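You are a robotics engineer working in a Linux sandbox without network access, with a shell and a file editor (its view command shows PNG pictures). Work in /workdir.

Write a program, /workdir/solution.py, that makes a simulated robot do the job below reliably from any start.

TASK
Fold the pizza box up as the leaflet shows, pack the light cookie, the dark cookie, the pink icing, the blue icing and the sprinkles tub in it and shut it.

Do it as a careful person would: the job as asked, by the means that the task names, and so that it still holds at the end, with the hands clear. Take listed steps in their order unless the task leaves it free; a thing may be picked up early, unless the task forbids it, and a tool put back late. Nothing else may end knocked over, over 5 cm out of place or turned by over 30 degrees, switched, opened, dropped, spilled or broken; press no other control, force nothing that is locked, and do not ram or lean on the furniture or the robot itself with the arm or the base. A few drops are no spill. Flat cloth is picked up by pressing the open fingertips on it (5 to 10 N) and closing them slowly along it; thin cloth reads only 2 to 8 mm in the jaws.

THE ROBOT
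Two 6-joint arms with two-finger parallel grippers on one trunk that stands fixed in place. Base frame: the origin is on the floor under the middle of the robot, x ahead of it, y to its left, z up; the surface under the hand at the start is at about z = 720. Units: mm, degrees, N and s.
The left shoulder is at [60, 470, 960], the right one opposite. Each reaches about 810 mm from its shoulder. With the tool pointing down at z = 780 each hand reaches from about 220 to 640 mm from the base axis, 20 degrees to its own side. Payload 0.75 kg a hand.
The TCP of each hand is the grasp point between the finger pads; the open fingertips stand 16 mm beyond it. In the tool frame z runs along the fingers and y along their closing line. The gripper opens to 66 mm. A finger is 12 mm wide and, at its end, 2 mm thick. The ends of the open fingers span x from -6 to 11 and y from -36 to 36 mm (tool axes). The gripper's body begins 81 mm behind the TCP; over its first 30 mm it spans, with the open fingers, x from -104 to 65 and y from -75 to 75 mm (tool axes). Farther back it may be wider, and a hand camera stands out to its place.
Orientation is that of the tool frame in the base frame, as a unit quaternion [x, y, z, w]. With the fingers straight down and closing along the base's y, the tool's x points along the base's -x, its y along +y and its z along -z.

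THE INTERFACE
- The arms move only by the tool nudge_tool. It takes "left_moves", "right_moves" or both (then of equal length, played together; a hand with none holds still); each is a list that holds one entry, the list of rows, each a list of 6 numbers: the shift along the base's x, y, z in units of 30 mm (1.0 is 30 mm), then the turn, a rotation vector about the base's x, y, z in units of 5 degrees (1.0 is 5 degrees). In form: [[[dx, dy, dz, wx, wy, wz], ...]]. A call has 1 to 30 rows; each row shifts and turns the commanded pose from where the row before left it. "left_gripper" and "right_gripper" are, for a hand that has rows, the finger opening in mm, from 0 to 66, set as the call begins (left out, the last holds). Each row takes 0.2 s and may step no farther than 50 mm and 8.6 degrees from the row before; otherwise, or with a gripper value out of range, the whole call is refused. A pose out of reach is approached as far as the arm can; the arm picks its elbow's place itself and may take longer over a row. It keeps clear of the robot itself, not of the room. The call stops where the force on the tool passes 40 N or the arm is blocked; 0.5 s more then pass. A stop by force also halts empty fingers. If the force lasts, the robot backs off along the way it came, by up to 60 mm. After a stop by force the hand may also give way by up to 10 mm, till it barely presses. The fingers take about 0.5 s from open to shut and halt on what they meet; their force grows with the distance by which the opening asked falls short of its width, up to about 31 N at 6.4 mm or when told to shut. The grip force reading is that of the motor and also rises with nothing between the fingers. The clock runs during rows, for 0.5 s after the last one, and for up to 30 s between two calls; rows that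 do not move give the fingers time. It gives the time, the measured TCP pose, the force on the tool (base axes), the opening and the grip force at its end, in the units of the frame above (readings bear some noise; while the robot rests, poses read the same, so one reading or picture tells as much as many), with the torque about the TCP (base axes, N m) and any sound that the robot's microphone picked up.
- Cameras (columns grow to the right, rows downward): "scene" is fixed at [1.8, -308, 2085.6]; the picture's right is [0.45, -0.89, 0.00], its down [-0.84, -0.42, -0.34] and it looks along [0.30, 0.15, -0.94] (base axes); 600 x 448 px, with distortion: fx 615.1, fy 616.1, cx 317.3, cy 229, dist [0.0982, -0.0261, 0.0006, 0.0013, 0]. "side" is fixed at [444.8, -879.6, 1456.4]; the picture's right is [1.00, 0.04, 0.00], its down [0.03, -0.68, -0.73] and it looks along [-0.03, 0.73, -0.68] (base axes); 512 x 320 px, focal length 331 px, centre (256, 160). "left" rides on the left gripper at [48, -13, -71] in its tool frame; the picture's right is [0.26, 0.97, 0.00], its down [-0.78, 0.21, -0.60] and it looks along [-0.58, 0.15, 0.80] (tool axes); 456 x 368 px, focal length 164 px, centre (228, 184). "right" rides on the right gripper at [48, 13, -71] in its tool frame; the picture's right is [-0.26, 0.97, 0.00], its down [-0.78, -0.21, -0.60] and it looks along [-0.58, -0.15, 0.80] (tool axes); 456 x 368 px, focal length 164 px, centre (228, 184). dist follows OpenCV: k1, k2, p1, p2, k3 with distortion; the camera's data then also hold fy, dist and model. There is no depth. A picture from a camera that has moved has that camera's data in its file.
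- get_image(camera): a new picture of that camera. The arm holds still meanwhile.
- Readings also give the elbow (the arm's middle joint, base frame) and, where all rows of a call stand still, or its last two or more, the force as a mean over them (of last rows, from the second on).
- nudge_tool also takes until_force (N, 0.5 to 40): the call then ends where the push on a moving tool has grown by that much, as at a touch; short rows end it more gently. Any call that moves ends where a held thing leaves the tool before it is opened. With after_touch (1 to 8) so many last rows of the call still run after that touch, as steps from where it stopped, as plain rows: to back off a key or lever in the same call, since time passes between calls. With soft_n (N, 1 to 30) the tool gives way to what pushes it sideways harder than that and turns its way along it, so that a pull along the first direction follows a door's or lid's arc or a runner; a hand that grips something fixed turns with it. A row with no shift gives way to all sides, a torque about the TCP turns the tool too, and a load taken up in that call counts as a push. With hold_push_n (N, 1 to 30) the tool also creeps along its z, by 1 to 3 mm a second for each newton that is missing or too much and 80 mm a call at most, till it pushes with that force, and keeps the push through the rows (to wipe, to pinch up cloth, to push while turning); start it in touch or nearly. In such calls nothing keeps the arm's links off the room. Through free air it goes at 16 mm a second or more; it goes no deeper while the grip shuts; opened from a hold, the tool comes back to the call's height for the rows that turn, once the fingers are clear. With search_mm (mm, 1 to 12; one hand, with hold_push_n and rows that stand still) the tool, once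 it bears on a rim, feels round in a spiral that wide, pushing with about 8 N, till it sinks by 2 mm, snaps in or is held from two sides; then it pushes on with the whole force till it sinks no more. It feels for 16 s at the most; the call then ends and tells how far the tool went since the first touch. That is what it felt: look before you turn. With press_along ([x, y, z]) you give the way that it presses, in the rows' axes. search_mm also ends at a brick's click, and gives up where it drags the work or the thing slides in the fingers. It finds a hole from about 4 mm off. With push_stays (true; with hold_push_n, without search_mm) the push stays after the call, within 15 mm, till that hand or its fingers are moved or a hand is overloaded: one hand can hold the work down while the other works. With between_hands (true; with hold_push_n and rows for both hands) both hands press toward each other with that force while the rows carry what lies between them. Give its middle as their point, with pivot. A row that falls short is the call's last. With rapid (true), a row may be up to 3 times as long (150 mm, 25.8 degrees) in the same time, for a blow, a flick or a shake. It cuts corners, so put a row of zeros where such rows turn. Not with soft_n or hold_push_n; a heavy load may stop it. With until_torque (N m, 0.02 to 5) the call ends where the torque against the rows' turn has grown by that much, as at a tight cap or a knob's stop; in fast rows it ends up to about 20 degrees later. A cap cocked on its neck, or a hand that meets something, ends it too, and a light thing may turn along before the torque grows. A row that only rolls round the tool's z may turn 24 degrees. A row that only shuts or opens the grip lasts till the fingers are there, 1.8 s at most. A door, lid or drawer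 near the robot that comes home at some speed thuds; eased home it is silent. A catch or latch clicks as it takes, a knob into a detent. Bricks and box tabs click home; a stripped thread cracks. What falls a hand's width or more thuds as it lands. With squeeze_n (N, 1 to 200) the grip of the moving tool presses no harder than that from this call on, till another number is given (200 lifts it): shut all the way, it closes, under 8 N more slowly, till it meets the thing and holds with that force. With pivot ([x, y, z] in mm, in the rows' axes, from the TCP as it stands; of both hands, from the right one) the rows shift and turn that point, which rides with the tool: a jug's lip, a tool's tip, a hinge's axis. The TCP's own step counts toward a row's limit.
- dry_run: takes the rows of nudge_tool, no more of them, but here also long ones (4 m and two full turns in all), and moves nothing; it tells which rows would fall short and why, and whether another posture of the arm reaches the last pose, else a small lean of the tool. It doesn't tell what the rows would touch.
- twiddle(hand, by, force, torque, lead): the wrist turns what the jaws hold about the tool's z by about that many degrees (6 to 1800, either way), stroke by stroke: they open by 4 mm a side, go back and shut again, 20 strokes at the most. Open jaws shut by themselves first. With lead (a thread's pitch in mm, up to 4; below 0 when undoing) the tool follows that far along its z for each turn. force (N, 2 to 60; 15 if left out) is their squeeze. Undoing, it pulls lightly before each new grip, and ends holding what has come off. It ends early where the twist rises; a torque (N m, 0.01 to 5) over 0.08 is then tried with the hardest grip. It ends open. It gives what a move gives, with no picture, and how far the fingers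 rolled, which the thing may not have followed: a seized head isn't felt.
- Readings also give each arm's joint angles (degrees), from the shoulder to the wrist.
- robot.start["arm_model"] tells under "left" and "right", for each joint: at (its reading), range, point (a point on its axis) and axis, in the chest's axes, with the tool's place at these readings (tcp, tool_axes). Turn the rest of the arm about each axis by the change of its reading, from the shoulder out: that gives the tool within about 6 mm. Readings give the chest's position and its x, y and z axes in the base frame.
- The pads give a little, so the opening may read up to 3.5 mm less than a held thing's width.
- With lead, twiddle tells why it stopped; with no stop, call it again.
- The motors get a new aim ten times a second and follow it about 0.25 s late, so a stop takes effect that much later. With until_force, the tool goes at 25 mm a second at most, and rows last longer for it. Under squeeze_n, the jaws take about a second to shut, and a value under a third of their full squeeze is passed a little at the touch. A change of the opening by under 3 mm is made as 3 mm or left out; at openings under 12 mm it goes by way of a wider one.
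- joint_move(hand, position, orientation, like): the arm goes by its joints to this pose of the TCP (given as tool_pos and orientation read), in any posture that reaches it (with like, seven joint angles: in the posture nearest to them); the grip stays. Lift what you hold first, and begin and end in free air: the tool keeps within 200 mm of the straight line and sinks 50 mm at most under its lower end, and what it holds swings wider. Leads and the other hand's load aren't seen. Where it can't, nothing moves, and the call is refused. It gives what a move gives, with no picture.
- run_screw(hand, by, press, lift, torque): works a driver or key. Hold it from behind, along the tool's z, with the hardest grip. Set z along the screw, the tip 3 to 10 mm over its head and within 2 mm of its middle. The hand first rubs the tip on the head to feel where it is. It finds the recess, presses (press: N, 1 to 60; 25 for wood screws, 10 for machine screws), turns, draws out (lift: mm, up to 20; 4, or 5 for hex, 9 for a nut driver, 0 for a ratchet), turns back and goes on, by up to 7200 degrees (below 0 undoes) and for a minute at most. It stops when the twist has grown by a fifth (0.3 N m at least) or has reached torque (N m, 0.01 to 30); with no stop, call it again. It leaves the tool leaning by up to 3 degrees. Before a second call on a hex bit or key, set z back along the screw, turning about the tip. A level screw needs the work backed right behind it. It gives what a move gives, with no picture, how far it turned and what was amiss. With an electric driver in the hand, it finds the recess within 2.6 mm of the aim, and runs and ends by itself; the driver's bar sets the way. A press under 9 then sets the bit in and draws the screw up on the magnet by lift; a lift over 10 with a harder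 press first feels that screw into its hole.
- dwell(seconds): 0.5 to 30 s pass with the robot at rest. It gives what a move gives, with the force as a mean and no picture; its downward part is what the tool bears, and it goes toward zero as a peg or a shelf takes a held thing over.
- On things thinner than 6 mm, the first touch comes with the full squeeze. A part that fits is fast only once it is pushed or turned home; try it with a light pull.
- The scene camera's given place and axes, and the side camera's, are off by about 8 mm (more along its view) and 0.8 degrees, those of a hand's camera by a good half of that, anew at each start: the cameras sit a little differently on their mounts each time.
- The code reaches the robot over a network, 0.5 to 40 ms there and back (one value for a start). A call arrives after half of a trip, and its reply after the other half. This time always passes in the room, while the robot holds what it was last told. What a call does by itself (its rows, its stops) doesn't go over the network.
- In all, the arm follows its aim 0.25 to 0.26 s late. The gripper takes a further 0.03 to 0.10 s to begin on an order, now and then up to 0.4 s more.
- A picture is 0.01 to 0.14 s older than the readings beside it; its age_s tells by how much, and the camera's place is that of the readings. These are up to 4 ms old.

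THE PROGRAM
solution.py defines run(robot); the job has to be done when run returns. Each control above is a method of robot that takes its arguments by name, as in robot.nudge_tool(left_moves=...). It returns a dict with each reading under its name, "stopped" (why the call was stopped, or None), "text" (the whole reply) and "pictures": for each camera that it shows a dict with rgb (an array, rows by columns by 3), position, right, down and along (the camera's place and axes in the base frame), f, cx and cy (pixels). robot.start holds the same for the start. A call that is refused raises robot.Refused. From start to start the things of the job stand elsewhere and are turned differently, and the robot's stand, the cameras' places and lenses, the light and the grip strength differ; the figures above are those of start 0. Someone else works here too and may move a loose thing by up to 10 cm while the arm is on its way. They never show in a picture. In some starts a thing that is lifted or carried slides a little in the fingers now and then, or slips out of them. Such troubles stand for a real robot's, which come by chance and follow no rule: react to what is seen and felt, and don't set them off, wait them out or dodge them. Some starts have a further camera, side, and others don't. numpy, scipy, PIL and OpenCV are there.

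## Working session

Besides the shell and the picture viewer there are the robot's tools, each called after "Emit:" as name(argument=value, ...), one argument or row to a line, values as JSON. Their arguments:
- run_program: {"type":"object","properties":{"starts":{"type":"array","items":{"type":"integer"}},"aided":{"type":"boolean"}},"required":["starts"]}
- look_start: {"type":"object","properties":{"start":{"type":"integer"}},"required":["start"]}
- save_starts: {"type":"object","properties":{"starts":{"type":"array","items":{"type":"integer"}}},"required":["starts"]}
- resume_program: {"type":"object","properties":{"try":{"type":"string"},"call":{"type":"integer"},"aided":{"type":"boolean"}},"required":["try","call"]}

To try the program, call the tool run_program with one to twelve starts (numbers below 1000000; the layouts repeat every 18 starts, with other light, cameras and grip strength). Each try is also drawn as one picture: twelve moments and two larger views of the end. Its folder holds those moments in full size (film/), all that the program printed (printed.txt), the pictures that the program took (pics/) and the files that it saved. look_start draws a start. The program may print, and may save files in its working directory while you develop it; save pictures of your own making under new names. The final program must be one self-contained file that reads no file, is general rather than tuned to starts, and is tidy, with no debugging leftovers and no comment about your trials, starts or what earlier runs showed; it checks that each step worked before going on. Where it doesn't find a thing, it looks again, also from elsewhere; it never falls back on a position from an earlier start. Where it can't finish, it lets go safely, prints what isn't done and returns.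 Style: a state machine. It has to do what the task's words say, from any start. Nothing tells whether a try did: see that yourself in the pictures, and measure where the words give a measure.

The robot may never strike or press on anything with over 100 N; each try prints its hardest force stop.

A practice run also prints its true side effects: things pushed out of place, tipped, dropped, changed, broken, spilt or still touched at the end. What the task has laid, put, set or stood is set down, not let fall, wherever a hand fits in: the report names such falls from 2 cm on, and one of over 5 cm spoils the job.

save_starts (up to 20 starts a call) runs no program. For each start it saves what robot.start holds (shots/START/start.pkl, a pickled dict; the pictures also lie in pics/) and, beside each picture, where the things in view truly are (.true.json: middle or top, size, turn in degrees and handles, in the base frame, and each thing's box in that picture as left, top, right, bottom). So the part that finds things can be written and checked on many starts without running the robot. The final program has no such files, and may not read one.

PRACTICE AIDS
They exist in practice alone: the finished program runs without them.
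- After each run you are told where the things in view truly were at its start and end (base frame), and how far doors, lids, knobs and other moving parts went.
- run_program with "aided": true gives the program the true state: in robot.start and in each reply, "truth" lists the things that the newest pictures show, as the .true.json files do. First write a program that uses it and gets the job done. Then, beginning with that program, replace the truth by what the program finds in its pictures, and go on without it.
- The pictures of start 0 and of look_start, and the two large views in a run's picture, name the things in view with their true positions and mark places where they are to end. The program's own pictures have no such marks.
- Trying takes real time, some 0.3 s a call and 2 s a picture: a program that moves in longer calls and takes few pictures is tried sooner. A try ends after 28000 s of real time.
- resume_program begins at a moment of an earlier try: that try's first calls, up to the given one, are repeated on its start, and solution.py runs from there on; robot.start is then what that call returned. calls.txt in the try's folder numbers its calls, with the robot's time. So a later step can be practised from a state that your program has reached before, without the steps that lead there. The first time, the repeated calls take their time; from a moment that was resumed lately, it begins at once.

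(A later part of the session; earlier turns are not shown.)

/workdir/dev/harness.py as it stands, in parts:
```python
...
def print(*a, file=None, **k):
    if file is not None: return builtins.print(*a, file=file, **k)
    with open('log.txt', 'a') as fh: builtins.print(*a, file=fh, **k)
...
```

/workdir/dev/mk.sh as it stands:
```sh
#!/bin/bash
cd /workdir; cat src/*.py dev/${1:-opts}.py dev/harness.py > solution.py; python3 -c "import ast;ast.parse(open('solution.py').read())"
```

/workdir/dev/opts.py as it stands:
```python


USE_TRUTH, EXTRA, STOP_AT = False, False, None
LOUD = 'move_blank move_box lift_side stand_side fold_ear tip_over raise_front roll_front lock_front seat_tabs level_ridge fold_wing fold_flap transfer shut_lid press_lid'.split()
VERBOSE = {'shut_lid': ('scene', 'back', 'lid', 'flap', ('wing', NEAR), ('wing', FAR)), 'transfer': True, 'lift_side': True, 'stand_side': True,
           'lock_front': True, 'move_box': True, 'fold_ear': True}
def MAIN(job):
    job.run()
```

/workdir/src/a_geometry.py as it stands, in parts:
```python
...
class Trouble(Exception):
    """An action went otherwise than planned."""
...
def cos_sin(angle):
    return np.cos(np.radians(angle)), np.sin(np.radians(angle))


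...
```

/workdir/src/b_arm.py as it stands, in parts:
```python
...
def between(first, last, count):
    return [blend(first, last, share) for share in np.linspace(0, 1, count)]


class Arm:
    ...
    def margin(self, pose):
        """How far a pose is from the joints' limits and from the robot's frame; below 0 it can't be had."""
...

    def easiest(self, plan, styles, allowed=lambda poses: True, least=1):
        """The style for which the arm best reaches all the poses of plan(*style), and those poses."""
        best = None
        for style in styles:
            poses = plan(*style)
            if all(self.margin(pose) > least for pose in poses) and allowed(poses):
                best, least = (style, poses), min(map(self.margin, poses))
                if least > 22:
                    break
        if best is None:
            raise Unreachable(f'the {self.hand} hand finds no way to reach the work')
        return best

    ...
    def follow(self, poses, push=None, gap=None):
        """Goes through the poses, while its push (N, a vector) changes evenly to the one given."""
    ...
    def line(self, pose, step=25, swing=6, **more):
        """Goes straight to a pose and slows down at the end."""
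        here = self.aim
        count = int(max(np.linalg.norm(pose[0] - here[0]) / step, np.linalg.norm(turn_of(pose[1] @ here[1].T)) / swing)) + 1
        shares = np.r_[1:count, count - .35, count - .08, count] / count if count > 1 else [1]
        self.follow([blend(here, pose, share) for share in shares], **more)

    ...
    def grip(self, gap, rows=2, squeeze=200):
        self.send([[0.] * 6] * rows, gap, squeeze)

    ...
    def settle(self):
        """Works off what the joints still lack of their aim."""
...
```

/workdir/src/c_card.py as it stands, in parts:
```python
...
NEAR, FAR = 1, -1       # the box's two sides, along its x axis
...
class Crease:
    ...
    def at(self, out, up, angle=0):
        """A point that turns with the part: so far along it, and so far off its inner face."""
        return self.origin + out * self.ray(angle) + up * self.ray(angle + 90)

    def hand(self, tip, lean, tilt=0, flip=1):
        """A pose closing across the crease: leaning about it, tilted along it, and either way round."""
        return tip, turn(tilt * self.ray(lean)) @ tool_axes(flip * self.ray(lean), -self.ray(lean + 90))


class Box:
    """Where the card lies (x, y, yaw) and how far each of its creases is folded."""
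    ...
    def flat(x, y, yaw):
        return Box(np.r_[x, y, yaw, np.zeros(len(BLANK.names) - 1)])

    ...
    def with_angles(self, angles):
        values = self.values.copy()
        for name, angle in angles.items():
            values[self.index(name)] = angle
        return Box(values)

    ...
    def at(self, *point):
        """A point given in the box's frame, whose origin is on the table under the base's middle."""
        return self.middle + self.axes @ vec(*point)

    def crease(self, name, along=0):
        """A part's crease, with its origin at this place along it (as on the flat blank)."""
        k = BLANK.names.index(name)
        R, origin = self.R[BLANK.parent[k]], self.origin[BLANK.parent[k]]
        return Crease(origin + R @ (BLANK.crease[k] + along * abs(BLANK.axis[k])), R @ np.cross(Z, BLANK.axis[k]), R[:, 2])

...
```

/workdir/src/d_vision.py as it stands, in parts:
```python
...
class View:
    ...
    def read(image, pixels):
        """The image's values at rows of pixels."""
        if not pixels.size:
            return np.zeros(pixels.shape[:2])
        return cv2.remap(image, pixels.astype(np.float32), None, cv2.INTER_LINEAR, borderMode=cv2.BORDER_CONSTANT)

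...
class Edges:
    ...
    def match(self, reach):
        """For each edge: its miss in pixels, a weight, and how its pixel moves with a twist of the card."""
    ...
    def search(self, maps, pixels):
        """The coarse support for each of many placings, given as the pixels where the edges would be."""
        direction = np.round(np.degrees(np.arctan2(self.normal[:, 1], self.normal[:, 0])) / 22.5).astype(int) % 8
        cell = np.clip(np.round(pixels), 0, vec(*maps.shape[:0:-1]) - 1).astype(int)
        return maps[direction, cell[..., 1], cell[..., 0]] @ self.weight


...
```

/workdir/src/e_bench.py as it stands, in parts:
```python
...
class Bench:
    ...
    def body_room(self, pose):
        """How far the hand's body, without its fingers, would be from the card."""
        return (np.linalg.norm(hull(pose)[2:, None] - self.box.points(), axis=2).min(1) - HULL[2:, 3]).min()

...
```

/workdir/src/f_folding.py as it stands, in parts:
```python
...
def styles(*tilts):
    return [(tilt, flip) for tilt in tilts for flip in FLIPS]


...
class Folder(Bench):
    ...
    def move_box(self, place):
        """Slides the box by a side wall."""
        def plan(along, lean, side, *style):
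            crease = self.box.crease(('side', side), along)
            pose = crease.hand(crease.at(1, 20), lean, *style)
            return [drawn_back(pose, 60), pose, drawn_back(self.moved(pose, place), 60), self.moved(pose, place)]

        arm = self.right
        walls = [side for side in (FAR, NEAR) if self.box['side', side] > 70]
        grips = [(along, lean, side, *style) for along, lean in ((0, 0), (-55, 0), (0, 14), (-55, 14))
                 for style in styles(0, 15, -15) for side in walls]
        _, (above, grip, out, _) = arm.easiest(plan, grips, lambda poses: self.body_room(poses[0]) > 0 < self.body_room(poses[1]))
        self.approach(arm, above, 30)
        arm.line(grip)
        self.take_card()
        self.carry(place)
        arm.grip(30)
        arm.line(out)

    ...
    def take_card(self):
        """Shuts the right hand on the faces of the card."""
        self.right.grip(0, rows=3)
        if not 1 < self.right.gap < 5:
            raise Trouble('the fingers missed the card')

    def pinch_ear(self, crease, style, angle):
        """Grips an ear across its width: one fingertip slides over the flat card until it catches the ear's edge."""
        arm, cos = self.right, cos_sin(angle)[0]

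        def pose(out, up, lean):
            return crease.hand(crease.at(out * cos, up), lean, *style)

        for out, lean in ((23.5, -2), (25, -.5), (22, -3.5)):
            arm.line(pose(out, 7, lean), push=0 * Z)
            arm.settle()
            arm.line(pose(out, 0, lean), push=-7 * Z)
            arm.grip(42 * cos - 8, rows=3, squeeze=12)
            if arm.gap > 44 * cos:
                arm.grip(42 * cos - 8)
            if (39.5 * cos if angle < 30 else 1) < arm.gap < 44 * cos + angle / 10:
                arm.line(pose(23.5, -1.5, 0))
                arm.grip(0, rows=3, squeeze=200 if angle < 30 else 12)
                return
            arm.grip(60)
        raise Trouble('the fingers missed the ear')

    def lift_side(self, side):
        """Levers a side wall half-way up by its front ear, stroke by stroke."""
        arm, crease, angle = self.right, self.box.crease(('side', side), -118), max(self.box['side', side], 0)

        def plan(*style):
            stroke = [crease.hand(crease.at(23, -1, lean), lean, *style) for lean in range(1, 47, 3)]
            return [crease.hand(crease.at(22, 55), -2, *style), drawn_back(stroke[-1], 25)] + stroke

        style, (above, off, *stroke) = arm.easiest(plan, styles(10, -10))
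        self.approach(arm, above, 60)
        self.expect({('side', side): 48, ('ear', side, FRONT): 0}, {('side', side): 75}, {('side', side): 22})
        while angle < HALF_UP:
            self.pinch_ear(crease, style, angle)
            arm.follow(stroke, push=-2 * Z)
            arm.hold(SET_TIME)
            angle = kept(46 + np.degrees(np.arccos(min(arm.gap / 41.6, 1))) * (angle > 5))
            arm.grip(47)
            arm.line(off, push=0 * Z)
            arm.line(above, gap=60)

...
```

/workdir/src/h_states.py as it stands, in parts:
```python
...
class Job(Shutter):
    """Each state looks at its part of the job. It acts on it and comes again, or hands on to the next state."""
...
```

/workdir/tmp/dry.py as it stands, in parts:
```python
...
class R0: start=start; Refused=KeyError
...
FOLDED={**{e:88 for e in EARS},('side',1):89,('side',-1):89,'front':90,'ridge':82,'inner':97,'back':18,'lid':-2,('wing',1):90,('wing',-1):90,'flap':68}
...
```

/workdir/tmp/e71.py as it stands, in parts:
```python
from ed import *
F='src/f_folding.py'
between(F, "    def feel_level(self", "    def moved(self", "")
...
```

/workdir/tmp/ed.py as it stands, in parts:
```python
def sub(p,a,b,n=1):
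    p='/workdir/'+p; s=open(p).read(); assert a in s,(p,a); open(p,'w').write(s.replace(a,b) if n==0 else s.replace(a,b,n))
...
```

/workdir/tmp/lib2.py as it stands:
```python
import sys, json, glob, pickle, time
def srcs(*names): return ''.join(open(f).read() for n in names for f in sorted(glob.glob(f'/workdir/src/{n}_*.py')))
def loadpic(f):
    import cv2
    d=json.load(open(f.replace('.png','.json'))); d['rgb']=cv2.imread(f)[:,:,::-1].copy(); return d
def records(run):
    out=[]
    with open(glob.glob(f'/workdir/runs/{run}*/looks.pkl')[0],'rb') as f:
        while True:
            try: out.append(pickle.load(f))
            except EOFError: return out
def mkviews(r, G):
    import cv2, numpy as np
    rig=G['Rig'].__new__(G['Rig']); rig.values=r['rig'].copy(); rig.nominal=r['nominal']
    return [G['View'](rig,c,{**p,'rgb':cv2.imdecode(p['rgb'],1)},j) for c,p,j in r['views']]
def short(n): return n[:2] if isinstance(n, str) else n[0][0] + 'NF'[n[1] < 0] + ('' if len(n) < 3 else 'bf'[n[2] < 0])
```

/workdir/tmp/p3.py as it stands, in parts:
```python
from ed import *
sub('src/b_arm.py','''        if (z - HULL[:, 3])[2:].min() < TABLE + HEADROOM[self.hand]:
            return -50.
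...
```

```bash
cd /workdir && awk '/lift_side/{p=1} /stand_side/{exit} p' runs/065_start15/log.txt | cut -c1-130 | head -120
```

```text
100s#83 lift_side 1
102s#84 r [-70 338 233] e [-1  2  3] F [-1  0 -6] g 60.0 59.8 0.1 
106s#87 r [ 116 -115    7] e [ 1  3 -2] F [ 5 10  5] g  59.8 0.2 
106s#88 r [ 115 -120    8] e [ 0 -2  0] F [ 0  2 -7] g  59.8 0.0 
107s#89 r [ 115 -121   10] e [ 0 -3  2] F [ 2  3 -7] g  59.8 0.0 
108s#90 r [ 116 -117    9] e [1 1 0] F [ -6 -11  -7] g  59.8 0.1 
109s#91 r [ 113 -119    3] e [-2 -1  2] F [ 8 13 14] g  59.5 0.1 
115s#92 r [ 110 -120    3] e [-5 -2  2] F [ 3  5 14] g 34.0 52.5 9.8 
116s#93 r [ 113 -122    4] e [-2 -4  2] F [ 5  4 13] g 34.0 36.1 5.4 
117s#94 r [ 113 -122    3] e [-2 -4  1] F [ 6  6 12] g 60.0 59.8 0.0 
118s#95 r [ 115 -120   10] e [-2 -2  2] F [ 2  1 -7] g  60.1 0.0 
118s#96 r [ 116 -116   10] e [0 2 2] F [-2 -1  4] g  60.1 0.0 
119s#97 r [ 116 -120    7] e [-1 -2 -2] F [4 7 5] g  60.1 0.3 
120s#98 r [ 117 -120    8] e [ 0 -2  0] F [ -6 -11  -8] g  60.1 0.0 
121s#99 r [ 116 -120    4] e [ 0 -2  2] F [ 9 14 18] g  59.5 0.0 
124s#100 r [ 109 -121    4] e [-7 -3  2] F [ 0  8 14] g 34.0 34.9 4.7 
125s#101 r [ 114 -124    4] e [-3 -6  2] F [ 5  7 16] g 60.0 59.2 0.0 
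126s#102 r [ 113 -118    8] e [0 0 0] F [ -6 -11  -7] g  59.8 0.1 
126s#103 r [ 113 -118    9] e [-1  0  0] F [ -6 -11  -8] g  59.8 0.0 
127s#104 r [ 113 -119    3] e [ 0 -1  2] F [ 4 12 15] g  60.0 0.3 
131s#105 r [ 114 -120    3] e [ 0 -2  1] F [ 8 12 14] g 34.0 35.4 0.2 
132s#106 r [ 107 -120    4] e [-6 -2  2] F [-2  8 11] g 60.0 59.5 0.1 
sides: the fingers missed the ear
   moved [13 -2 -3] err [-0.1 -0.2 -0.2] sN=0(-3) eNf=0(+0)
144s#117 lift_side 1
148s#118 r [-78 334 230] e [-1  2  0] F [ 5 -3  1] g 60.0 59.5 0.1 
153s#121 r [ 116 -117    7] e [ 1  1 -1] F [3 7 6] g  59.5 0.1 
153s#122 r [ 113 -118    9] e [-2  0  0] F [-1 -2 -8] g  59.5 0.0 
154s#123 r [ 113 -119    9] e [-2 -1  1] F [-3 -3 -7] g  59.5 0.0 
155s#124 r [ 114 -120    9] e [-1 -2  1] F [-2 -3 -7] g  59.5 0.1 
156s#125 r [ 114 -120    3] e [-1 -2  2] F [ 6 10 14] g  59.2 0.0 
162s#126 r [ 112 -121    3] e [-3 -3  1] F [ 4  5 14] g 34.0 51.1 10.4 
163s#127 r [ 115 -122    3] e [ 0 -4  1] F [ 4  3 13] g 34.0 35.5 5.0 
164s#128 r [ 115 -123    3] e [ 0 -5  1] F [ 4  3 12] g 60.0 59.2 0.0 
164s#129 r [ 116 -120    9] e [-1 -2  1] F [ 2  3 -8] g  59.5 0.1 
165s#130 r [ 117 -118   10] e [0 0 1] F [ -5 -10  -8] g  59.5 0.0 
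166s#131 r [ 117 -118    7] e [ 1  0 -1] F [1 0 3] g  59.5 0.0 
167s#132 r [ 116 -118    9] e [0 0 0] F [-2 -6 -8] g  59.5 0.1 
168s#133 r [ 115 -118    3] e [-1  0  2] F [ 7 11 16] g  59.1 0.1 
170s#134 r [ 110 -120    4] e [-7 -2  2] F [ 1  6 13] g 34.0 35.9 6.5 
171s#135 r [ 113 -122    3] e [-3 -4  2] F [ 6  8 13] g 60.0 59.4 0.1 
172s#136 r [ 113 -120    8] e [-1 -2  0] F [ -6 -11  -8] g  59.8 0.0 
173s#137 r [ 114 -117    8] e [0 1 0] F [-4 -6 -8] g  59.8 0.1 
174s#138 r [ 114 -119   10] e [ 0 -1  2] F [ 0  4 -6] g  59.8 0.0 
174s#139 r [ 113 -119    8] e [ 0 -1 -1] F [5 7 5] g  59.8 0.0 
175s#140 r [ 113 -120    3] e [ 0 -2  2] F [ 6  8 15] g  60.1 1.6 
180s#141 r [ 113 -121    3] e [-1 -3  1] F [ 5  5 15] g 34.0 32.5 0.2 
181s#142 r [ 106 -121    4] e [-8 -3  2] F [-4  1 12] g 60.0 58.8 0.1 
sides: the fingers missed the ear
   moved [13 -3 -3] err [-0.3 -0.  -0.3] sN=0(-1) eNf=0(+1)
194s#153 lift_side 1
197s#154 r [-82 330 230] e [-1  2  0] F [14 -5 -4] g 60.0 59.8 0.1 
202s#157 r [ 116 -118    7] e [ 1  0 -1] F [4 8 5] g  59.8 0.0 
203s#158 r [ 114 -119    9] e [-1 -1  1] F [-1 -3 -8] g  59.8 0.1 
204s#159 r [ 116 -120    9] e [ 1 -2  0] F [ 0 -1 -5] g  59.8 0.0 
205s#160 r [ 114 -119    9] e [-1 -1  1] F [ 1  2 -6] g  59.8 0.1 
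206s#161 r [ 115 -119    3] e [ 0 -1  1] F [ 6 12 14] g  59.7 0.0 
212s#162 r [ 113 -121    3] e [-2 -3  1] F [ 2  7 13] g 34.0 50.2 9.5 
213s#163 r [ 115 -122    3] e [ 0 -4  2] F [ 2  4 16] g 34.0 37.5 10.3 
214s#164 r [ 116 -124    2] e [ 1 -6  1] F [ 3  2 13] g 60.0 60.4 0.1 
215s#165 r [ 117 -120    9] e [ 0 -2  0] F [ 2  3 -8] g  60.4 0.0 
216s#166 r [ 118 -117    9] e [1 1 0] F [ -5 -11  -8] g  60.4 0.1 
216s#167 r [ 117 -116    9] e [0 2 0] F [-3 -5 -7] g  60.4 0.1 
217s#168 r [ 116 -119    9] e [ 0 -1  0] F [ -6 -10  -6] g  60.4 0.2 
218s#169 r [ 116 -119    3] e [-1 -1  2] F [ 7 13 14] g  60.1 0.1 
221s#170 r [ 113 -122    3] e [-4 -4  2] F [-1  3 12] g 34.0 35.9 7.6 
222s#171 r [ 115 -124    3] e [-1 -6  2] F [ 1  1 12] g 60.0 59.7 0.1 
223s#172 r [ 113 -119    9] e [ 0 -1  0] F [ -7 -11  -7] g  59.8 0.1 
223s#173 r [ 113 -119    9] e [ 0 -1  1] F [ -8 -12  -7] g  59.8 0.0 
224s#174 r [ 113 -118    9] e [0 0 0] F [ 5 10  3] g  59.8 0.0 
225s#175 r [ 114 -117    8] e [0 1 0] F [5 9 5] g  59.8 0.0 
226s#176 r [ 113 -117    3] e [0 1 1] F [ 6  9 17] g  60.3 1.6 
229s#177 r [ 112 -120    3] e [-1 -2  1] F [ 5  9 13] g 34.0 33.9 0.0 
231s#178 r [ 105 -120    4] e [-9 -2  2] F [ 0  6 10] g 60.0 59.2 0.1 
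sides: the fingers missed the ear
   moved [10 -1 -3] err [-0.4 -0.2 -0.3] sN=0(-2) eNf=0(-1)
244s#189 lift_side 1
247s#190 r [-90 328 230] e [-1  2  0] F [12 -3 -3] g 60.0 60.0 0.0 
251s#193 r [ 116 -117    6] e [ 1  1 -2] F [4 7 6] g  60.0 0.1 
252s#194 r [ 115 -119    8] e [ 0 -1  0] F [ 0  0 -9] g  60.0 0.0 
253s#195 r [ 115 -120   10] e [ 0 -2  1] F [ 0 -1 -7] g  60.0 0.1 
253s#196 r [ 114 -119   10] e [-1 -1  1] F [ 0 -1 -8] g  60.0 0.1 
254s#197 r [ 114 -118    3] e [-1  0  2] F [ 7 11 14] g  59.7 0.1 
258s#198 r [ 114 -121    2] e [-1 -3  1] F [7 7 7] g 34.0 41.7 9.8 
259s#199 r [ 113 -120    2] e [-2 -2  2] F [6 6 8] g  41.9 9.5 
260s#200 r [ 113 -120    2] e [-2 -2  2] F [6 8 9] g 0.0 41.2 31.4 
264s#201 r [ 106 -120   18] e [-2 -2  1] F [10  9  8] g  41.1 30.6 
273s#203 r [ 107 -121   21] e [-1 -3  4] F [ 6  7 10] g 47.0 46.2 0.0 
274s#204 r [  91 -114   36] e [0 0 2] F [ 3  2 -7] g  47.1 0.3 
277s#205 r [ 114 -118   56] e [ 0  0 -1] F [ -8 -11  -6] g 60.0 60.1 0.0 
278s#206 r [ 113 -121    8] e [-1 -3 -1] F [5 8 6] g  60.1 0.2 
279s#207 r [ 114 -118    7] e [ 1  0 -1] F [-5 -8 -9] g  60.1 0.1 
280s#208 r [ 114 -119    9] e [ 1 -1  1] F [ -6 -10  -8] g  60.1 0.0 
281s#209 r [ 113 -117    9] e [-1  1  1] F [ -4 -11  -8] g  60.1 0.1 
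281s#210 r [ 113 -116    2] e [0 2 1] F [ 5 10 12] g  60.0 0.1 
285s#211 r [ 116 -118    2] e [2 0 0] F [7 8 9] g 30.960914892583098 38.7 9.9 
286s#212 r [ 115 -119    2] e [ 2 -1  2] F [ 9  9 12] g  38.7 9.5 
287s#213 r [ 115 -119    3] e [ 2 -1  3] F [ 9 11 13] g 0.0 38.4 32.9 
291s#214 r [ 107 -118   18] e [-1  0  1] F [9 9 7] g  38.4 32.0 
300s#216 r [ 108 -119   21] e [ 0 -1  4] F [3 3 9] g 47.0 46.4 0.0 
301s#217 r [  90 -115   37] e [ 0 -1  2] F [ 3  2 -7] g  47.2 0.1 
304s#218 r [ 114 -117   57] e [1 1 0] F [ -7 -11  -7] g 60.0 60.3 0.0 
305s#219 r [ 109 -119   11] e [-1 -1  2] F [5 6 5] g  60.3 0.1 
306s#220 r [ 111 -117    8] e [ 1  1 -1] F [-1 -4  5] g  60.4 0.1 
307s#221 r [ 111 -115    8] e [ 0  3 -1] F [5 9 3] g  60.3 0.0 
307s#222 r [ 109 -118    9] e [-1  0  0] F [ 6 10  5] g  60.3 0.0 
308s#223 r [ 108 -120    4] e [-2 -2  2] F [ 5  8 11] g  60.4 0.2 
312s#224 r [ 104 -121    3] e [-6 -3  2] F [1 2 7] g 25.553698298391446 33.1 10.2 
312s#225 r [ 105 -122    4] e [-5 -4  4] F [ 3  7 12] g  31.9 9.8 
314s#226 r [ 105 -121    4] e [-5 -3  4] F [ 2  6 11] g 0.0 31.6 9.2 
317s#227 r [ 107 -119   17] e [-1 -1  0] F [10  9  5] g  29.2 10.1 
327s#229 r [ 108 -121   21] e [ 0 -3  3] F [ 7  5 10] g 47.0 46.0 0.0 
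328s#230 r [  90 -115   36] e [-1 -1  1] F [ 4  2 -6] g  47.1 0.0 
331s#231 r [ 114 -119   57] e [ 0 -1  1] F [ -9 -11  -6] g 60.0 60.1 0.1 
   moved [  9 -10   2] err [-0.3 -0.3 -0.1] sN=51(-0) eNf=1(-0)
```

View /workdir/runs/065_start15/film.png

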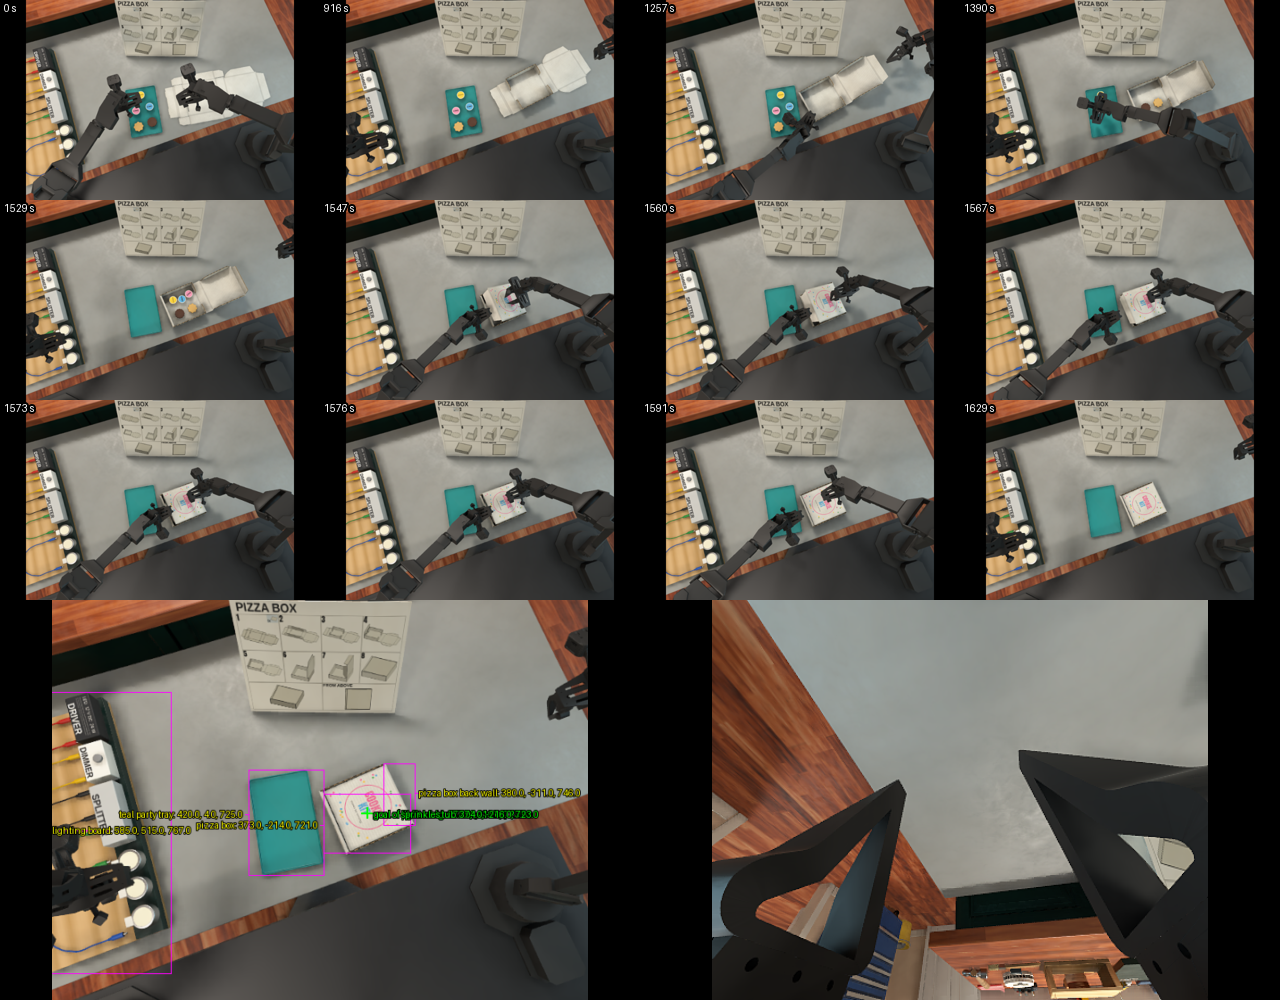

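```bash
cd /workdir && cat > tmp/pinch.py <<'E'
import re,sys,glob
for D in sorted(sum([glob.glob('/workdir/runs/%s*'%a) for a in sys.argv[1:]],[])):
    L=open(D+'/log.txt').read().split('\n'); on=False; out=[]; prev=None
    for l in L:
        m=re.match(r'\d+s#\d+ (\w+)',l)
        if m and m.group(1) not in('r','l','STOP'):
            on=m.group(1)=='lift_side'
            if on: out.append('\n  '+l.split(' ',1)[1][10:]+':')
        elif on:
            m=re.search(r'r \[ *(\S+) +(\S+) +(\S+)\] e \[ *(\S+) +(\S+) +(\S+)\] F \[ *(\S+) +(\S+) +(\S+)\] g (\S*) (\S+) (\S+)',l)
            if m:
                g=m.group(10)
                if g and 15<float(g)<40: out.append(f" {'+' if prev and prev[0] else '|'}{float(m.group(11)):.0f}/{float(m.group(12)):.0f}(F{prev[1]}>{m.group(9)} e{m.group(4)})")
                prev=(bool(g) and 15<float(g)<40, m.group(9))
            if l.startswith('   moved'): out.append(' '+re.sub(r' +',' ',re.sub(r'err \[.*?\]','',l))[7:36])
    print(D.split('/')[-1],''.join(out))
E
python3 tmp/pinch.py 065 064; grep -l "pinch\|lift_side" runs/*/log.txt | sed 's/runs.//; s/.log.txt//' | tr '\n' ' '
```

```text
064_start11 
  1: |48/10(F17>13 e-2) |42/10(F15>10 e-1) [ 2 11 0] sN=49(-2) eNf=-2(+0
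  -1: |42/10(F12>7 e-4) [ 7 -4 4] sF=46(-0) eFf=-1(-1
064_start13 
  1: |42/10(F13>9 e0) [-19 6 -3] sN=75(-0) eNf=1(-1
  -1: |42/10(F10>6 e-6) [16 1 1] sF=66(-2) eFf=1(-0)
064_start3 
  1: |45/10(F16>15 e-2) |42/10(F12>8 e-4) [ 6 11 2] sN=45(+0) eNf=-1(-1
  -1: |42/10(F12>7 e-5) [ 17 -11 8] sF=30(-2) eFf=1(+
064_start6 
  1: |42/10(F14>11 e-1) [ 5 10 1] sN=45(-2) eNf=-1(+1
  -1: |42/10(F8>7 e-5) [ 2 4 -2] sF=46(+0) eFf=1(-1)
065_start11 
  1: |49/10(F12>12 e-2) +35/3(F12>8 e-1) |36/3(F10>8 e-6) |34/0(F14>11 e-1) [10 -3 -3] sN=0(-1) eNf=0(-2)
  1: |47/11(F17>14 e-1) +36/6(F14>13 e0) |35/3(F16>12 e-4) |35/0(F14>11 e-3) [ 8 0 -4] sN=0(-4) eNf=0(+0)
  1: |42/10(F12>9 e3) |39/11(F8>6 e1) |34/11(F12>12 e-6) [ 15 -16 4] sN=55(-2) eNf=1(+
  -1: |42/11(F11>8 e-3) |38/11(F10>8 e-2) |34/11(F14>13 e-2) [-5 -1 -2] sF=48(-0) eFf=-2(-
065_start13 
  1: |42/10(F13>8 e1) |38/10(F9>7 e-1) |28/9(F14>8 e-2) [ -9 -23 -13] sN=74(-0) eNf=0
  -1: |42/10(F13>9 e-4) |39/9(F11>11 e-2) |34/10(F13>13 e1) [-20 0 -5] sF=53(-1) eFf=1(-1
065_start15 
  1: |52/10(F14>14 e-5) +36/5(F14>13 e-2) |35/5(F18>14 e-7) |35/0(F15>14 e0) [13 -2 -3] sN=0(-3) eNf=0(+0)
  1: |51/10(F14>14 e-3) +36/5(F14>13 e0) |36/6(F16>13 e-7) |32/0(F15>15 e-1) [13 -3 -3] sN=0(-1) eNf=0(+1)
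  1: |50/10(F14>13 e-2) +38/10(F13>16 e0) |36/8(F14>12 e-4) |34/0(F17>13 e-1) [10 -1 -3] sN=0(-2) eNf=0(-1)
  1: |42/10(F14>7 e-1) |39/10(F12>9 e2) |33/10(F11>7 e-6) [ 9 -10 2] sN=51(-0) eNf=1(-0
  -1: |42/10(F11>8 e-5) |37/10(F11>10 e0) |34/10(F14>13 e0) +29/16(F13>14 e-2) [-8 10 -1] sF=36(-3) eFf=-2(+
  -1: |28/4(F10>9 e0) [-17 6 0] fl=0(-4) sF=75(-0) 
065_start2 
  1: |44/10(F15>13 e-1) +35/7(F13>12 e-1) |36/5(F12>10 e-3) |34/0(F12>12 e0) [ 8 -2 -4] sN=0(-1) eNf=0(-4)
  1: |42/10(F14>11 e-1) |38/9(F14>13 e3) |34/9(F11>8 e-3) [ 19 -14 2] sN=47(-1) eNf=1(-
  -1: |42/9(F10>6 e-4) |39/9(F12>9 e-4) |31/9(F12>11 e1) [-23 -1 -4] eNf=-9(+9) sF=77(
065_start3 
  1: |42/10(F13>12 e-1) |38/10(F14>13 e0) |35/9(F15>15 e-3) +31/19(F15>17 e-2) [ 8 -6 3] sN=48(+1) eNf=-0(-3
  -1: |42/10(F10>7 e-2) |39/10(F10>9 e-2) |34/10(F11>11 e1) [-39 -4 -4] sF=46(+1) eFf=-1(
065_start8 
  1: |42/9(F12>9 e-1) |38/10(F10>9 e-1) |34/10(F15>13 e-6) [17 -6 6] sN=47(-1) eNf=-1(-1
  -1: |42/10(F12>10 e-5) |39/10(F8>8 e-1) |34/10(F8>11 e-1) [-12 -2 -5] sN=87(-7) eNf=-10
058_start1 058_start11 058_start13 058_start6 059_start1 059_start11 059_start13 059_start6 061_start1 061_start3 061_start6 061_start8 062_start11 062_start13 062_start3 062_start6 063_start11 063_start13 063_start3 063_start6 064_start11 064_start13 064_start3 064_start6 065_start11 065_start13 065_start15 065_start2 065_start3 065_start8 
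```

```bash
cd /workdir/tmp && cat > t30.py <<'E'
from dry import *
J=Job(R0)
for place,ang in (((365,-222,167),{**FOLDED,('wing',1):0,'flap':0}),((405,-205,187),FOLDED),((365,-30,183),FOLDED),((365,-30,183),{**FOLDED,'back':48,'lid':42})):
    J.box=Box.flat(*place).with_angles(ang)
    for side in (FAR,NEAR):
      for along,lean in ((0,0),(-30,0),(-55,0),(0,14)):
        c=J.box.crease(('side',side),along)
        print(place,side,along,lean,[(s,round(J.body_room(c.hand(c.at(1,20),lean,*s))),round(J.right.margin(c.hand(c.at(1,20),lean,*s)))) for s in styles(0,15,-15)])
E
python3 t30.py
```

```text
(365, -222, 167) -1 0 0 [((0, 1), 41, 29), ((0, -1), 41, 28), ((15, 1), 27, 22), ((15, -1), 24, 23), ((-15, 1), 24, 22), ((-15, -1), 24, 21)]
(365, -222, 167) -1 -30 0 [((0, 1), 41, 26), ((0, -1), 41, 25), ((15, 1), 20, 24), ((15, -1), 24, 25), ((-15, 1), 25, 19), ((-15, -1), 41, 17)]
(365, -222, 167) -1 -55 0 [((0, 1), 42, 23), ((0, -1), 41, 22), ((15, 1), 20, 26), ((15, -1), 24, 26), ((-15, 1), 34, 15), ((-15, -1), 50, 14)]
(365, -222, 167) -1 0 14 [((0, 1), 42, 20), ((0, -1), 42, 22), ((15, 1), 25, 3), ((15, -1), 26, 4), ((-15, 1), 23, 12), ((-15, -1), 22, 25)]
(365, -222, 167) 1 0 0 [((0, 1), 41, 4), ((0, -1), 41, 3), ((15, 1), 24, 6), ((15, -1), 24, 6), ((-15, 1), 24, 0), ((-15, -1), 27, -1)]
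(365, -222, 167) 1 -30 0 [((0, 1), 41, 7), ((0, -1), 41, 6), ((15, 1), 41, 10), ((15, -1), 25, 9), ((-15, 1), 24, 4), ((-15, -1), 20, 3)]
(365, -222, 167) 1 -55 0 [((0, 1), 41, 10), ((0, -1), 42, 9), ((15, 1), 50, 12), ((15, -1), 34, 8), ((-15, 1), 24, 6), ((-15, -1), 20, 5)]
(365, -222, 167) 1 0 14 [((0, 1), 42, 19), ((0, -1), 42, 18), ((15, 1), 22, 20), ((15, -1), 23, 20), ((-15, 1), 26, 15), ((-15, -1), 25, 14)]
(405, -205, 187) -1 0 0 [((0, 1), 41, 19), ((0, -1), 41, 19), ((15, 1), 27, 22), ((15, -1), 24, 22), ((-15, 1), 24, 14), ((-15, -1), 24, 13)]
(405, -205, 187) -1 -30 0 [((0, 1), 41, 17), ((0, -1), 41, 16), ((15, 1), 20, 20), ((15, -1), 24, 20), ((-15, 1), 25, 10), ((-15, -1), 41, 9)]
(405, -205, 187) -1 -55 0 [((0, 1), 42, 15), ((0, -1), 41, 14), ((15, 1), 20, 18), ((15, -1), 24, 18), ((-15, 1), 34, 7), ((-15, -1), 50, 5)]
(405, -205, 187) -1 0 14 [((0, 1), 42, 25), ((0, -1), 42, 25), ((15, 1), 25, 16), ((15, -1), 26, 16), ((-15, 1), 23, 21), ((-15, -1), 22, 20)]
(405, -205, 187) 1 0 0 [((0, 1), 41, 21), ((0, -1), 41, 22), ((15, 1), 24, 19), ((15, -1), 24, 20), ((-15, 1), 24, 14), ((-15, -1), 27, 13)]
(405, -205, 187) 1 -30 0 [((0, 1), 41, 19), ((0, -1), 41, 20), ((15, 1), 41, 17), ((15, -1), 25, 18), ((-15, 1), 24, 14), ((-15, -1), 20, 14)]
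(405, -205, 187) 1 -55 0 [((0, 1), 41, 18), ((0, -1), 42, 18), ((15, 1), 50, 16), ((15, -1), 34, 16), ((-15, 1), 24, 15), ((-15, -1), 20, 15)]
(405, -205, 187) 1 0 14 [((0, 1), 42, 35), ((0, -1), 42, 35), ((15, 1), 22, 29), ((15, -1), 23, 30), ((-15, 1), 26, 32), ((-15, -1), 25, 32)]
(365, -30, 183) -1 0 0 [((0, 1), 41, -1), ((0, -1), 41, -4), ((15, 1), 27, 10), ((15, -1), 24, 9), ((-15, 1), 24, -99), ((-15, -1), 24, -99)]
(365, -30, 183) -1 -30 0 [((0, 1), 41, -99), ((0, -1), 41, -99), ((15, 1), 20, 5), ((15, -1), 24, 4), ((-15, 1), 25, -99), ((-15, -1), 41, -99)]
(365, -30, 183) -1 -55 0 [((0, 1), 42, -99), ((0, -1), 41, -99), ((15, 1), 20, -1), ((15, -1), 24, -4), ((-15, 1), 34, -99), ((-15, -1), 50, -99)]
(365, -30, 183) -1 0 14 [((0, 1), 42, 10), ((0, -1), 42, 9), ((15, 1), 25, 17), ((15, -1), 26, 16), ((-15, 1), 23, -7), ((-15, -1), 22, -99)]
(365, -30, 183) 1 0 0 [((0, 1), 41, 1), ((0, -1), 41, 1), ((15, 1), 24, 0), ((15, -1), 24, 0), ((-15, 1), 24, 2), ((-15, -1), 27, 2)]
(365, -30, 183) 1 -30 0 [((0, 1), 41, 0), ((0, -1), 41, 1), ((15, 1), 41, -1), ((15, -1), 25, 0), ((-15, 1), 24, 1), ((-15, -1), 20, 1)]
(365, -30, 183) 1 -55 0 [((0, 1), 41, 0), ((0, -1), 42, 0), ((15, 1), 50, -1), ((15, -1), 34, -1), ((-15, 1), 24, 0), ((-15, -1), 20, 0)]
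(365, -30, 183) 1 0 14 [((0, 1), 42, 17), ((0, -1), 42, 17), ((15, 1), 22, 8), ((15, -1), 23, 10), ((-15, 1), 26, 17), ((-15, -1), 25, 16)]
(365, -30, 183) -1 0 0 [((0, 1), -28, -1), ((0, -1), 8, -4), ((15, 1), -24, 10), ((15, -1), -16, 9), ((-15, 1), -6, -99), ((-15, -1), 24, -99)]
(365, -30, 183) -1 -30 0 [((0, 1), -8, -99), ((0, -1), 38, -99), ((15, 1), -28, 5), ((15, -1), 13, 4), ((-15, 1), 24, -99), ((-15, -1), 41, -99)]
(365, -30, 183) -1 -55 0 [((0, 1), 17, -99), ((0, -1), 41, -99), ((15, 1), -8, -1), ((15, -1), 24, -4), ((-15, 1), 34, -99), ((-15, -1), 50, -99)]
(365, -30, 183) -1 0 14 [((0, 1), -14, 10), ((0, -1), 12, 9), ((15, 1), -18, 17), ((15, -1), -11, 16), ((-15, 1), 3, -7), ((-15, -1), 22, -99)]
(365, -30, 183) 1 0 0 [((0, 1), 8, 1), ((0, -1), -28, 1), ((15, 1), 24, 0), ((15, -1), -6, 0), ((-15, 1), -16, 2), ((-15, -1), -24, 2)]
(365, -30, 183) 1 -30 0 [((0, 1), 38, 0), ((0, -1), -8, 1), ((15, 1), 41, -1), ((15, -1), 24, 0), ((-15, 1), 13, 1), ((-15, -1), -28, 1)]
(365, -30, 183) 1 -55 0 [((0, 1), 41, 0), ((0, -1), 17, 0), ((15, 1), 50, -1), ((15, -1), 34, -1), ((-15, 1), 24, 0), ((-15, -1), -8, 0)]
(365, -30, 183) 1 0 14 [((0, 1), 12, 17), ((0, -1), -14, 17), ((15, 1), 22, 8), ((15, -1), 3, 10), ((-15, 1), -11, 17), ((-15, -1), -18, 16)]
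```

```bash
cd /workdir/tmp && cat ed.py && cat > e72.py <<'E'
from ed import *
sub('src/b_arm.py', "allowed=lambda poses: True, least=1):", "allowed=lambda poses: True, least=1, enough=22):")
sub('src/b_arm.py', "if least > 22:", "if least > enough:")
sub('src/f_folding.py', """        _, (above, grip, out, _) = arm.easiest(plan, grips, lambda poses: self.body_room(poses[0]) > 0 < self.body_room(poses[1]))
""", """        _, (above, grip, out, _) = arm.easiest(plan, grips, lambda poses: min(map(self.body_room, poses[:2])) > 0, enough=8)
""")
sub('src/f_folding.py', "if not 1 < self.right.gap < 5:", "if not 1 < self.right.gap < 7:")
between('src/f_folding.py', "        for out, lean in ((23.5, -2)", "    def lift_side", '''        arm.line(pose(7, -2), push=0 * Z)
        arm.settle()
        arm.line(pose(0, -2), push=-6 * Z)
        arm.grip(42 * cos - 8, rows=2, squeeze=12)
        for push in np.arange(4.5, -4, -1.5):
            if arm.gap > widest:
                arm.follow([arm.aim] * 3, push=-push * Z)
        if not (39.5 * cos if angle < 30 else 1) < arm.gap < widest + 3:
            raise Trouble('the fingers missed the ear')
        arm.line(pose(-1.5, 0), push=-7 * Z)
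        arm.grip(0, rows=3, squeeze=200 if angle < 30 else 12)

''')
sub('src/f_folding.py', """        arm, cos = self.right, cos_sin(angle)[0]

        def pose(out, up, lean):
            return crease.hand(crease.at(out * cos, up), lean, *style)
""", """        arm, cos = self.right, cos_sin(angle)[0]
        widest = 43 * cos + angle / 10

        def pose(up, lean):
            return crease.hand(crease.at(23.5 * cos, up), lean, *style)
""")
sub('src/f_folding.py', '''"""Grips an ear across its width: one fingertip slides over the flat card until it catches the ear's edge."""''',
 '''"""Grips an ear across its width: the push is eased until one fingertip slides over the card and catches its edge."""''')
E
python3 e72.py && sed -n '/def pinch_ear/,/def stand_side/p' ../src/f_folding.py; sed -n '/shut_lid/,$p' ../runs/065_start15/log.txt | cut -c1-170
```

```text
def sub(p,a,b,n=1):
    p='/workdir/'+p; s=open(p).read(); assert a in s,(p,a); open(p,'w').write(s.replace(a,b) if n==0 else s.replace(a,b,n))
def between(p,a,b,new):
    p='/workdir/'+p; s=open(p).read(); i=s.index(a); j=s.index(b,i) if b else len(s); open(p,'w').write(s[:i]+new+s[j:])
    def pinch_ear(self, crease, style, angle):
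        """Grips an ear across its width: the push is eased until one fingertip slides over the card and catches its edge."""
        arm, cos = self.right, cos_sin(angle)[0]
        widest = 43 * cos + angle / 10

        def pose(up, lean):
            return crease.hand(crease.at(23.5 * cos, up), lean, *style)

        arm.line(pose(7, -2), push=0 * Z)
        arm.settle()
        arm.line(pose(0, -2), push=-6 * Z)
        arm.grip(42 * cos - 8, rows=2, squeeze=12)
        for push in np.arange(4.5, -4, -1.5):
            if arm.gap > widest:
                arm.follow([arm.aim] * 3, push=-push * Z)
        if not (39.5 * cos if angle < 30 else 1) < arm.gap < widest + 3:
            raise Trouble('the fingers missed the ear')
        arm.line(pose(-1.5, 0), push=-7 * Z)
        arm.grip(0, rows=3, squeeze=200 if angle < 30 else 12)

    def lift_side(self, side):
        """Levers a side wall half-way up by its front ear, stroke by stroke."""
        arm, crease, angle = self.right, self.box.crease(('side', side), -118), max(self.box['side', side], 0)

        def plan(*style):
            stroke = [crease.hand(crease.at(23, -1, lean), lean, *style) for lean in range(1, 47, 3)]
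            return [crease.hand(crease.at(22, 55), -2, *style), drawn_back(stroke[-1], 25)] + stroke

        style, (above, off, *stroke) = arm.easiest(plan, styles(10, -10))
        self.approach(arm, above, 60)
        self.expect({('side', side): 48, ('ear', side, FRONT): 0}, {('side', side): 75}, {('side', side): 22})
        while angle < HALF_UP:
            self.pinch_ear(crease, style, angle)
            arm.follow(stroke, push=-2 * Z)
            arm.hold(SET_TIME)
            angle = kept(46 + np.degrees(np.arccos(min(arm.gap / 41.6, 1))) * (angle > 5))
            arm.grip(47)
            arm.line(off, push=0 * Z)
            arm.line(above, gap=60)

    def stand_side(self, side):
1529s#986 shut_lid
1530s#988 l [ -11 -547  269] e [ 3 -2  4] F [ 0  1 -1] g 0.0 0.0 25.5 ba=18 li=-2 fl=69 wN=90 wF=88 d[-1 -1  1] t0
1535s#992 l [  0 -90  51] e [0 2 1] F [ 4 -8  5] g  0.0 25.4 ba=18? li=-2? fl=69? wN=90? wF=88? d[ 0 -1  0] t0
1536s#994 l [  0 -91  48] e [ 0  1 -2] F [-7 12  7] g  0.0 25.5 ba=18? li=-2? fl=69? wN=90? wF=88? d[ 0 -1  0] t0
1537s#996 r [  3 467 231] e [3 1 1] F [-7  5 -1] g 30.0 29.8 0.1 ba=18? li=-2? fl=69? wN=90? wF=88? d[ 0 -1  0] t0
1540s#1000 r [  0 311  34] e [0 0 1] F [-9  9 -8] g  29.8 0.0 ba=18? li=-2 fl=69 wN=90 wF=88 d[ 0 -1  1] t0
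1547s#1002 r [ -2  15 112] e [-2  2  8] F [8 5 4] g  29.8 0.8 ba=18? li=54 fl=69 wN=90 wF=88 d[ 0 -1  1] t0
1548s#1004 r [ -3  13 105] e [-3  0  1] F [10  6  4] g  29.8 0.1 ba=18? li=58 fl=69 wN=90 wF=88 d[ 0 -1  1] t0
1549s#1006 r [ -2  13 104] e [-2  0  0] F [10  5  4] g 0.0 0.0 25.8 ba=18? li=58 fl=69 wN=90 wF=88 d[ 0 -1  1] t0
1553s#1008 r [-2 38 85] e [-2 -2  0] F [9 3 5] g  0.0 25.4 ba=90 li=60 fl=69 wN=90? wF=88 d[ 0 -1  0] t0
1554s#1010 r [ 0 47 81] e [ 0  1 -1] F [-3 -1  5] g 15.0 15.1 0.4 ba=90 li=61 fl=69 wN=90? wF=88 d[ 0 -1  0] t0
1556s#1012 r [ 0 54 78] e [ 0  0 -2] F [-4 -2  5] g 30.0 30.1 0.1 ba=90 li=61 fl=69 wN=90? wF=88? d[ 0 -1  0] t0
1557s#1014 r [-1 61 76] e [-1  0 -1] F [-3 -1  6] g 45.0 45.1 0.5 ba=90 li=61 fl=69 wN=90? wF=88? d[ 0 -1  0] t0
1558s#1016 r [ 0 68 73] e [ 0  1 -2] F [-3 -1  6] g 60.0 60.3 0.3 ba=90 li=62 fl=69 wN=90? wF=88? d[ 0 -1  0] t0
1560s#1018 r [ 1 66 69] e [1 1 0] F [-1  0  6] g  60.1 0.0 ba=90 li=61 fl=69 wN=90? wF=88? d[ 0 -1  0] t0
1561s#1020 r [ 1 67 69] e [1 1 0] F [-5  0 10] g  59.8 0.1 ba=90 li=60 fl=69 wN=90? wF=88? d[ 0 -1  0] t0
1562s#1022 l [  2 -94  51] e [ 2 -2 -2] F [-1  2 -8] g  0.0 26.0 ba=90 li=60 fl=69 wN=90? wF=88? d[ 0 -1  0] t0
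1563s#1024 l [   1 -116   66] e [-1  0  0] F [-11  19  -7] g  0.0 26.3 ba=90 li=60 fl=69 wN=90? wF=88? d[ 0 -1  0] t0
1564s#1026 l [   1 -139  100] e [1 1 0] F [-8 17 -5] g  0.0 25.9 ba=90 li=60 fl=69 wN=90? wF=88 d[ 0 -1  0] t0
1567s#1028 r [ 0 63 61] e [ 0  1 -1] F [11  6 12] g  60.1 0.1 ba=90 li=74 fl=69 wN=90? wF=88 d[0 0 1] t0
1568s#1030 l [   0 -110   91] e [0 0 0] F [  9 -18   3] g  0.0 25.7 ba=90 li=74 fl=69 wN=90? wF=88? d[0 0 1] t0
1570s#1032 l [  1 -92  74] e [ 1  1 -1] F [ 11 -20   4] g  0.0 25.9 ba=90 li=74 fl=79 wN=90? wF=88? d[0 0 1] t0
1572s#1034 l [ -3 -84  69] e [-3 -1 -1] F [ 10 -26   4] g  0.0 25.0 ba=88 li=80 fl=96 wN=90? wF=88? d[1 0 1] t0
1573s#1036 l [ -1 -83  71] e [-1  0  1] F [-13  18  -6] g  0.0 25.4 ba=88 li=79 fl=101 wN=90? wF=88? d[1 0 1] t0
1574s#1038 l [ -1 -83  73] e [-1  0  3] F [-2 -4 -6] g  0.0 25.7 ba=88 li=78 fl=100 wN=90? wF=88? d[1 0 1] t0
1575s#1040 l [ -2 -83  71] e [-2  0  1] F [-1 -3  6] g  0.0 25.5 ba=88 li=79 fl=102 wN=90? wF=88? d[1 0 1] t0
1576s#1042 r [-2 64 59] e [-2  3 -1] F [10  7  9] g  60.4 0.2 ba=88 li=80 fl=98 wN=90? wF=88? d[1 0 1] t0
1577s#1044 r [-1 64 57] e [-1  3 -1] F [10  8 11] g  60.4 0.4 ba=88 li=82 fl=95 wN=90? wF=88? d[1 0 1] t0
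1579s#1046 l [   9 -131  110] e [2 1 0] F [-10  20  -6] g  0.0 25.9 ba=89 li=82 fl=93 wN=90? wF=88 d[1 0 1] t0
1581s#1048 r [-1 61 51] e [-1  1  0] F [9 5 9] g  60.3 0.2 ba=90 li=90 fl=90 wN=90? wF=88 d[1 0 1] t0
1591s#1051 r [ -2  59 123] e [-2 -2  2] F [ 1  0 -8] g  60.1 0.1 ba=89 li=91 fl=89 wN=90? wF=88? d[1 0 1] t0
   moved [1 0 0] err [ 0.4  0.7 -0.1] ba=89(+1) li=91(-0) fl=89(-15)
1601s#1060 press_lid
   moved [-1 -2  0] err [ 0.6  0.9 -0. ] ba=89(+0) li=93(-0) fl=86(-14)
1629s#1075 end done cpu 117
```

```bash
cd /workdir && sed -i "s/'move_box': True, 'fold_ear': True/'fold_wing': True/" dev/opts.py && dev/mk.sh && cd tmp && python3 dry.py | uniq | cut -c1-1200
```

```text
15 -106 lift_s[1] m8 z17 x510; move_b[405, -331] m26 z71 x558; stand_[1] m17 z20 x517; stand_[1] m12 z-0 x555; lift_s[-1] m5 z17 x650; stand_[-1] m17 z25 x619; stand_[-1] m19 z-2 x616; move_b[412, -385] m29 z90 x596; fold_e[1, -1] m15 z93 x483; fold_e[-1, -1] m24 z95 x585; fold_e[1, 1] m15 z93 x505; fold_e[-1, 1] m28 z95 x615; tip_ov[-1] m19 z9 x469; raise_[] m13 z1 x504; roll_f[] m23 z28 x547; lock_f[] m25 z81 x531; level_[] m31 z99 x529; tip_ov[1] m21 z7 x523; move_b[365, -231] m29 z90 x596; fold_w[-1] m10 z17 x553; move_b[405, -227] m21 z90 x588; fold_w[1] m12 z12 x534; move_b[402, -223] m21 z90 x588; fold_f[] m5 z18 x590; packR t14 m11 z55 x529; packR t0 m16 z70 x529; packR t26 m11 z37 x547; packR t14 m16 z55 x529; packR t26 m9 z37 x563; shut_l[] m9 z-8 x549; press_[] m31 z99 x523; -> done 473 {('stand_side', 'U', '1'): 1, ('move_box', 'U', '[ 405. -331.  16'): 1, ('fold_flap', 'U', ''): 1}
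```

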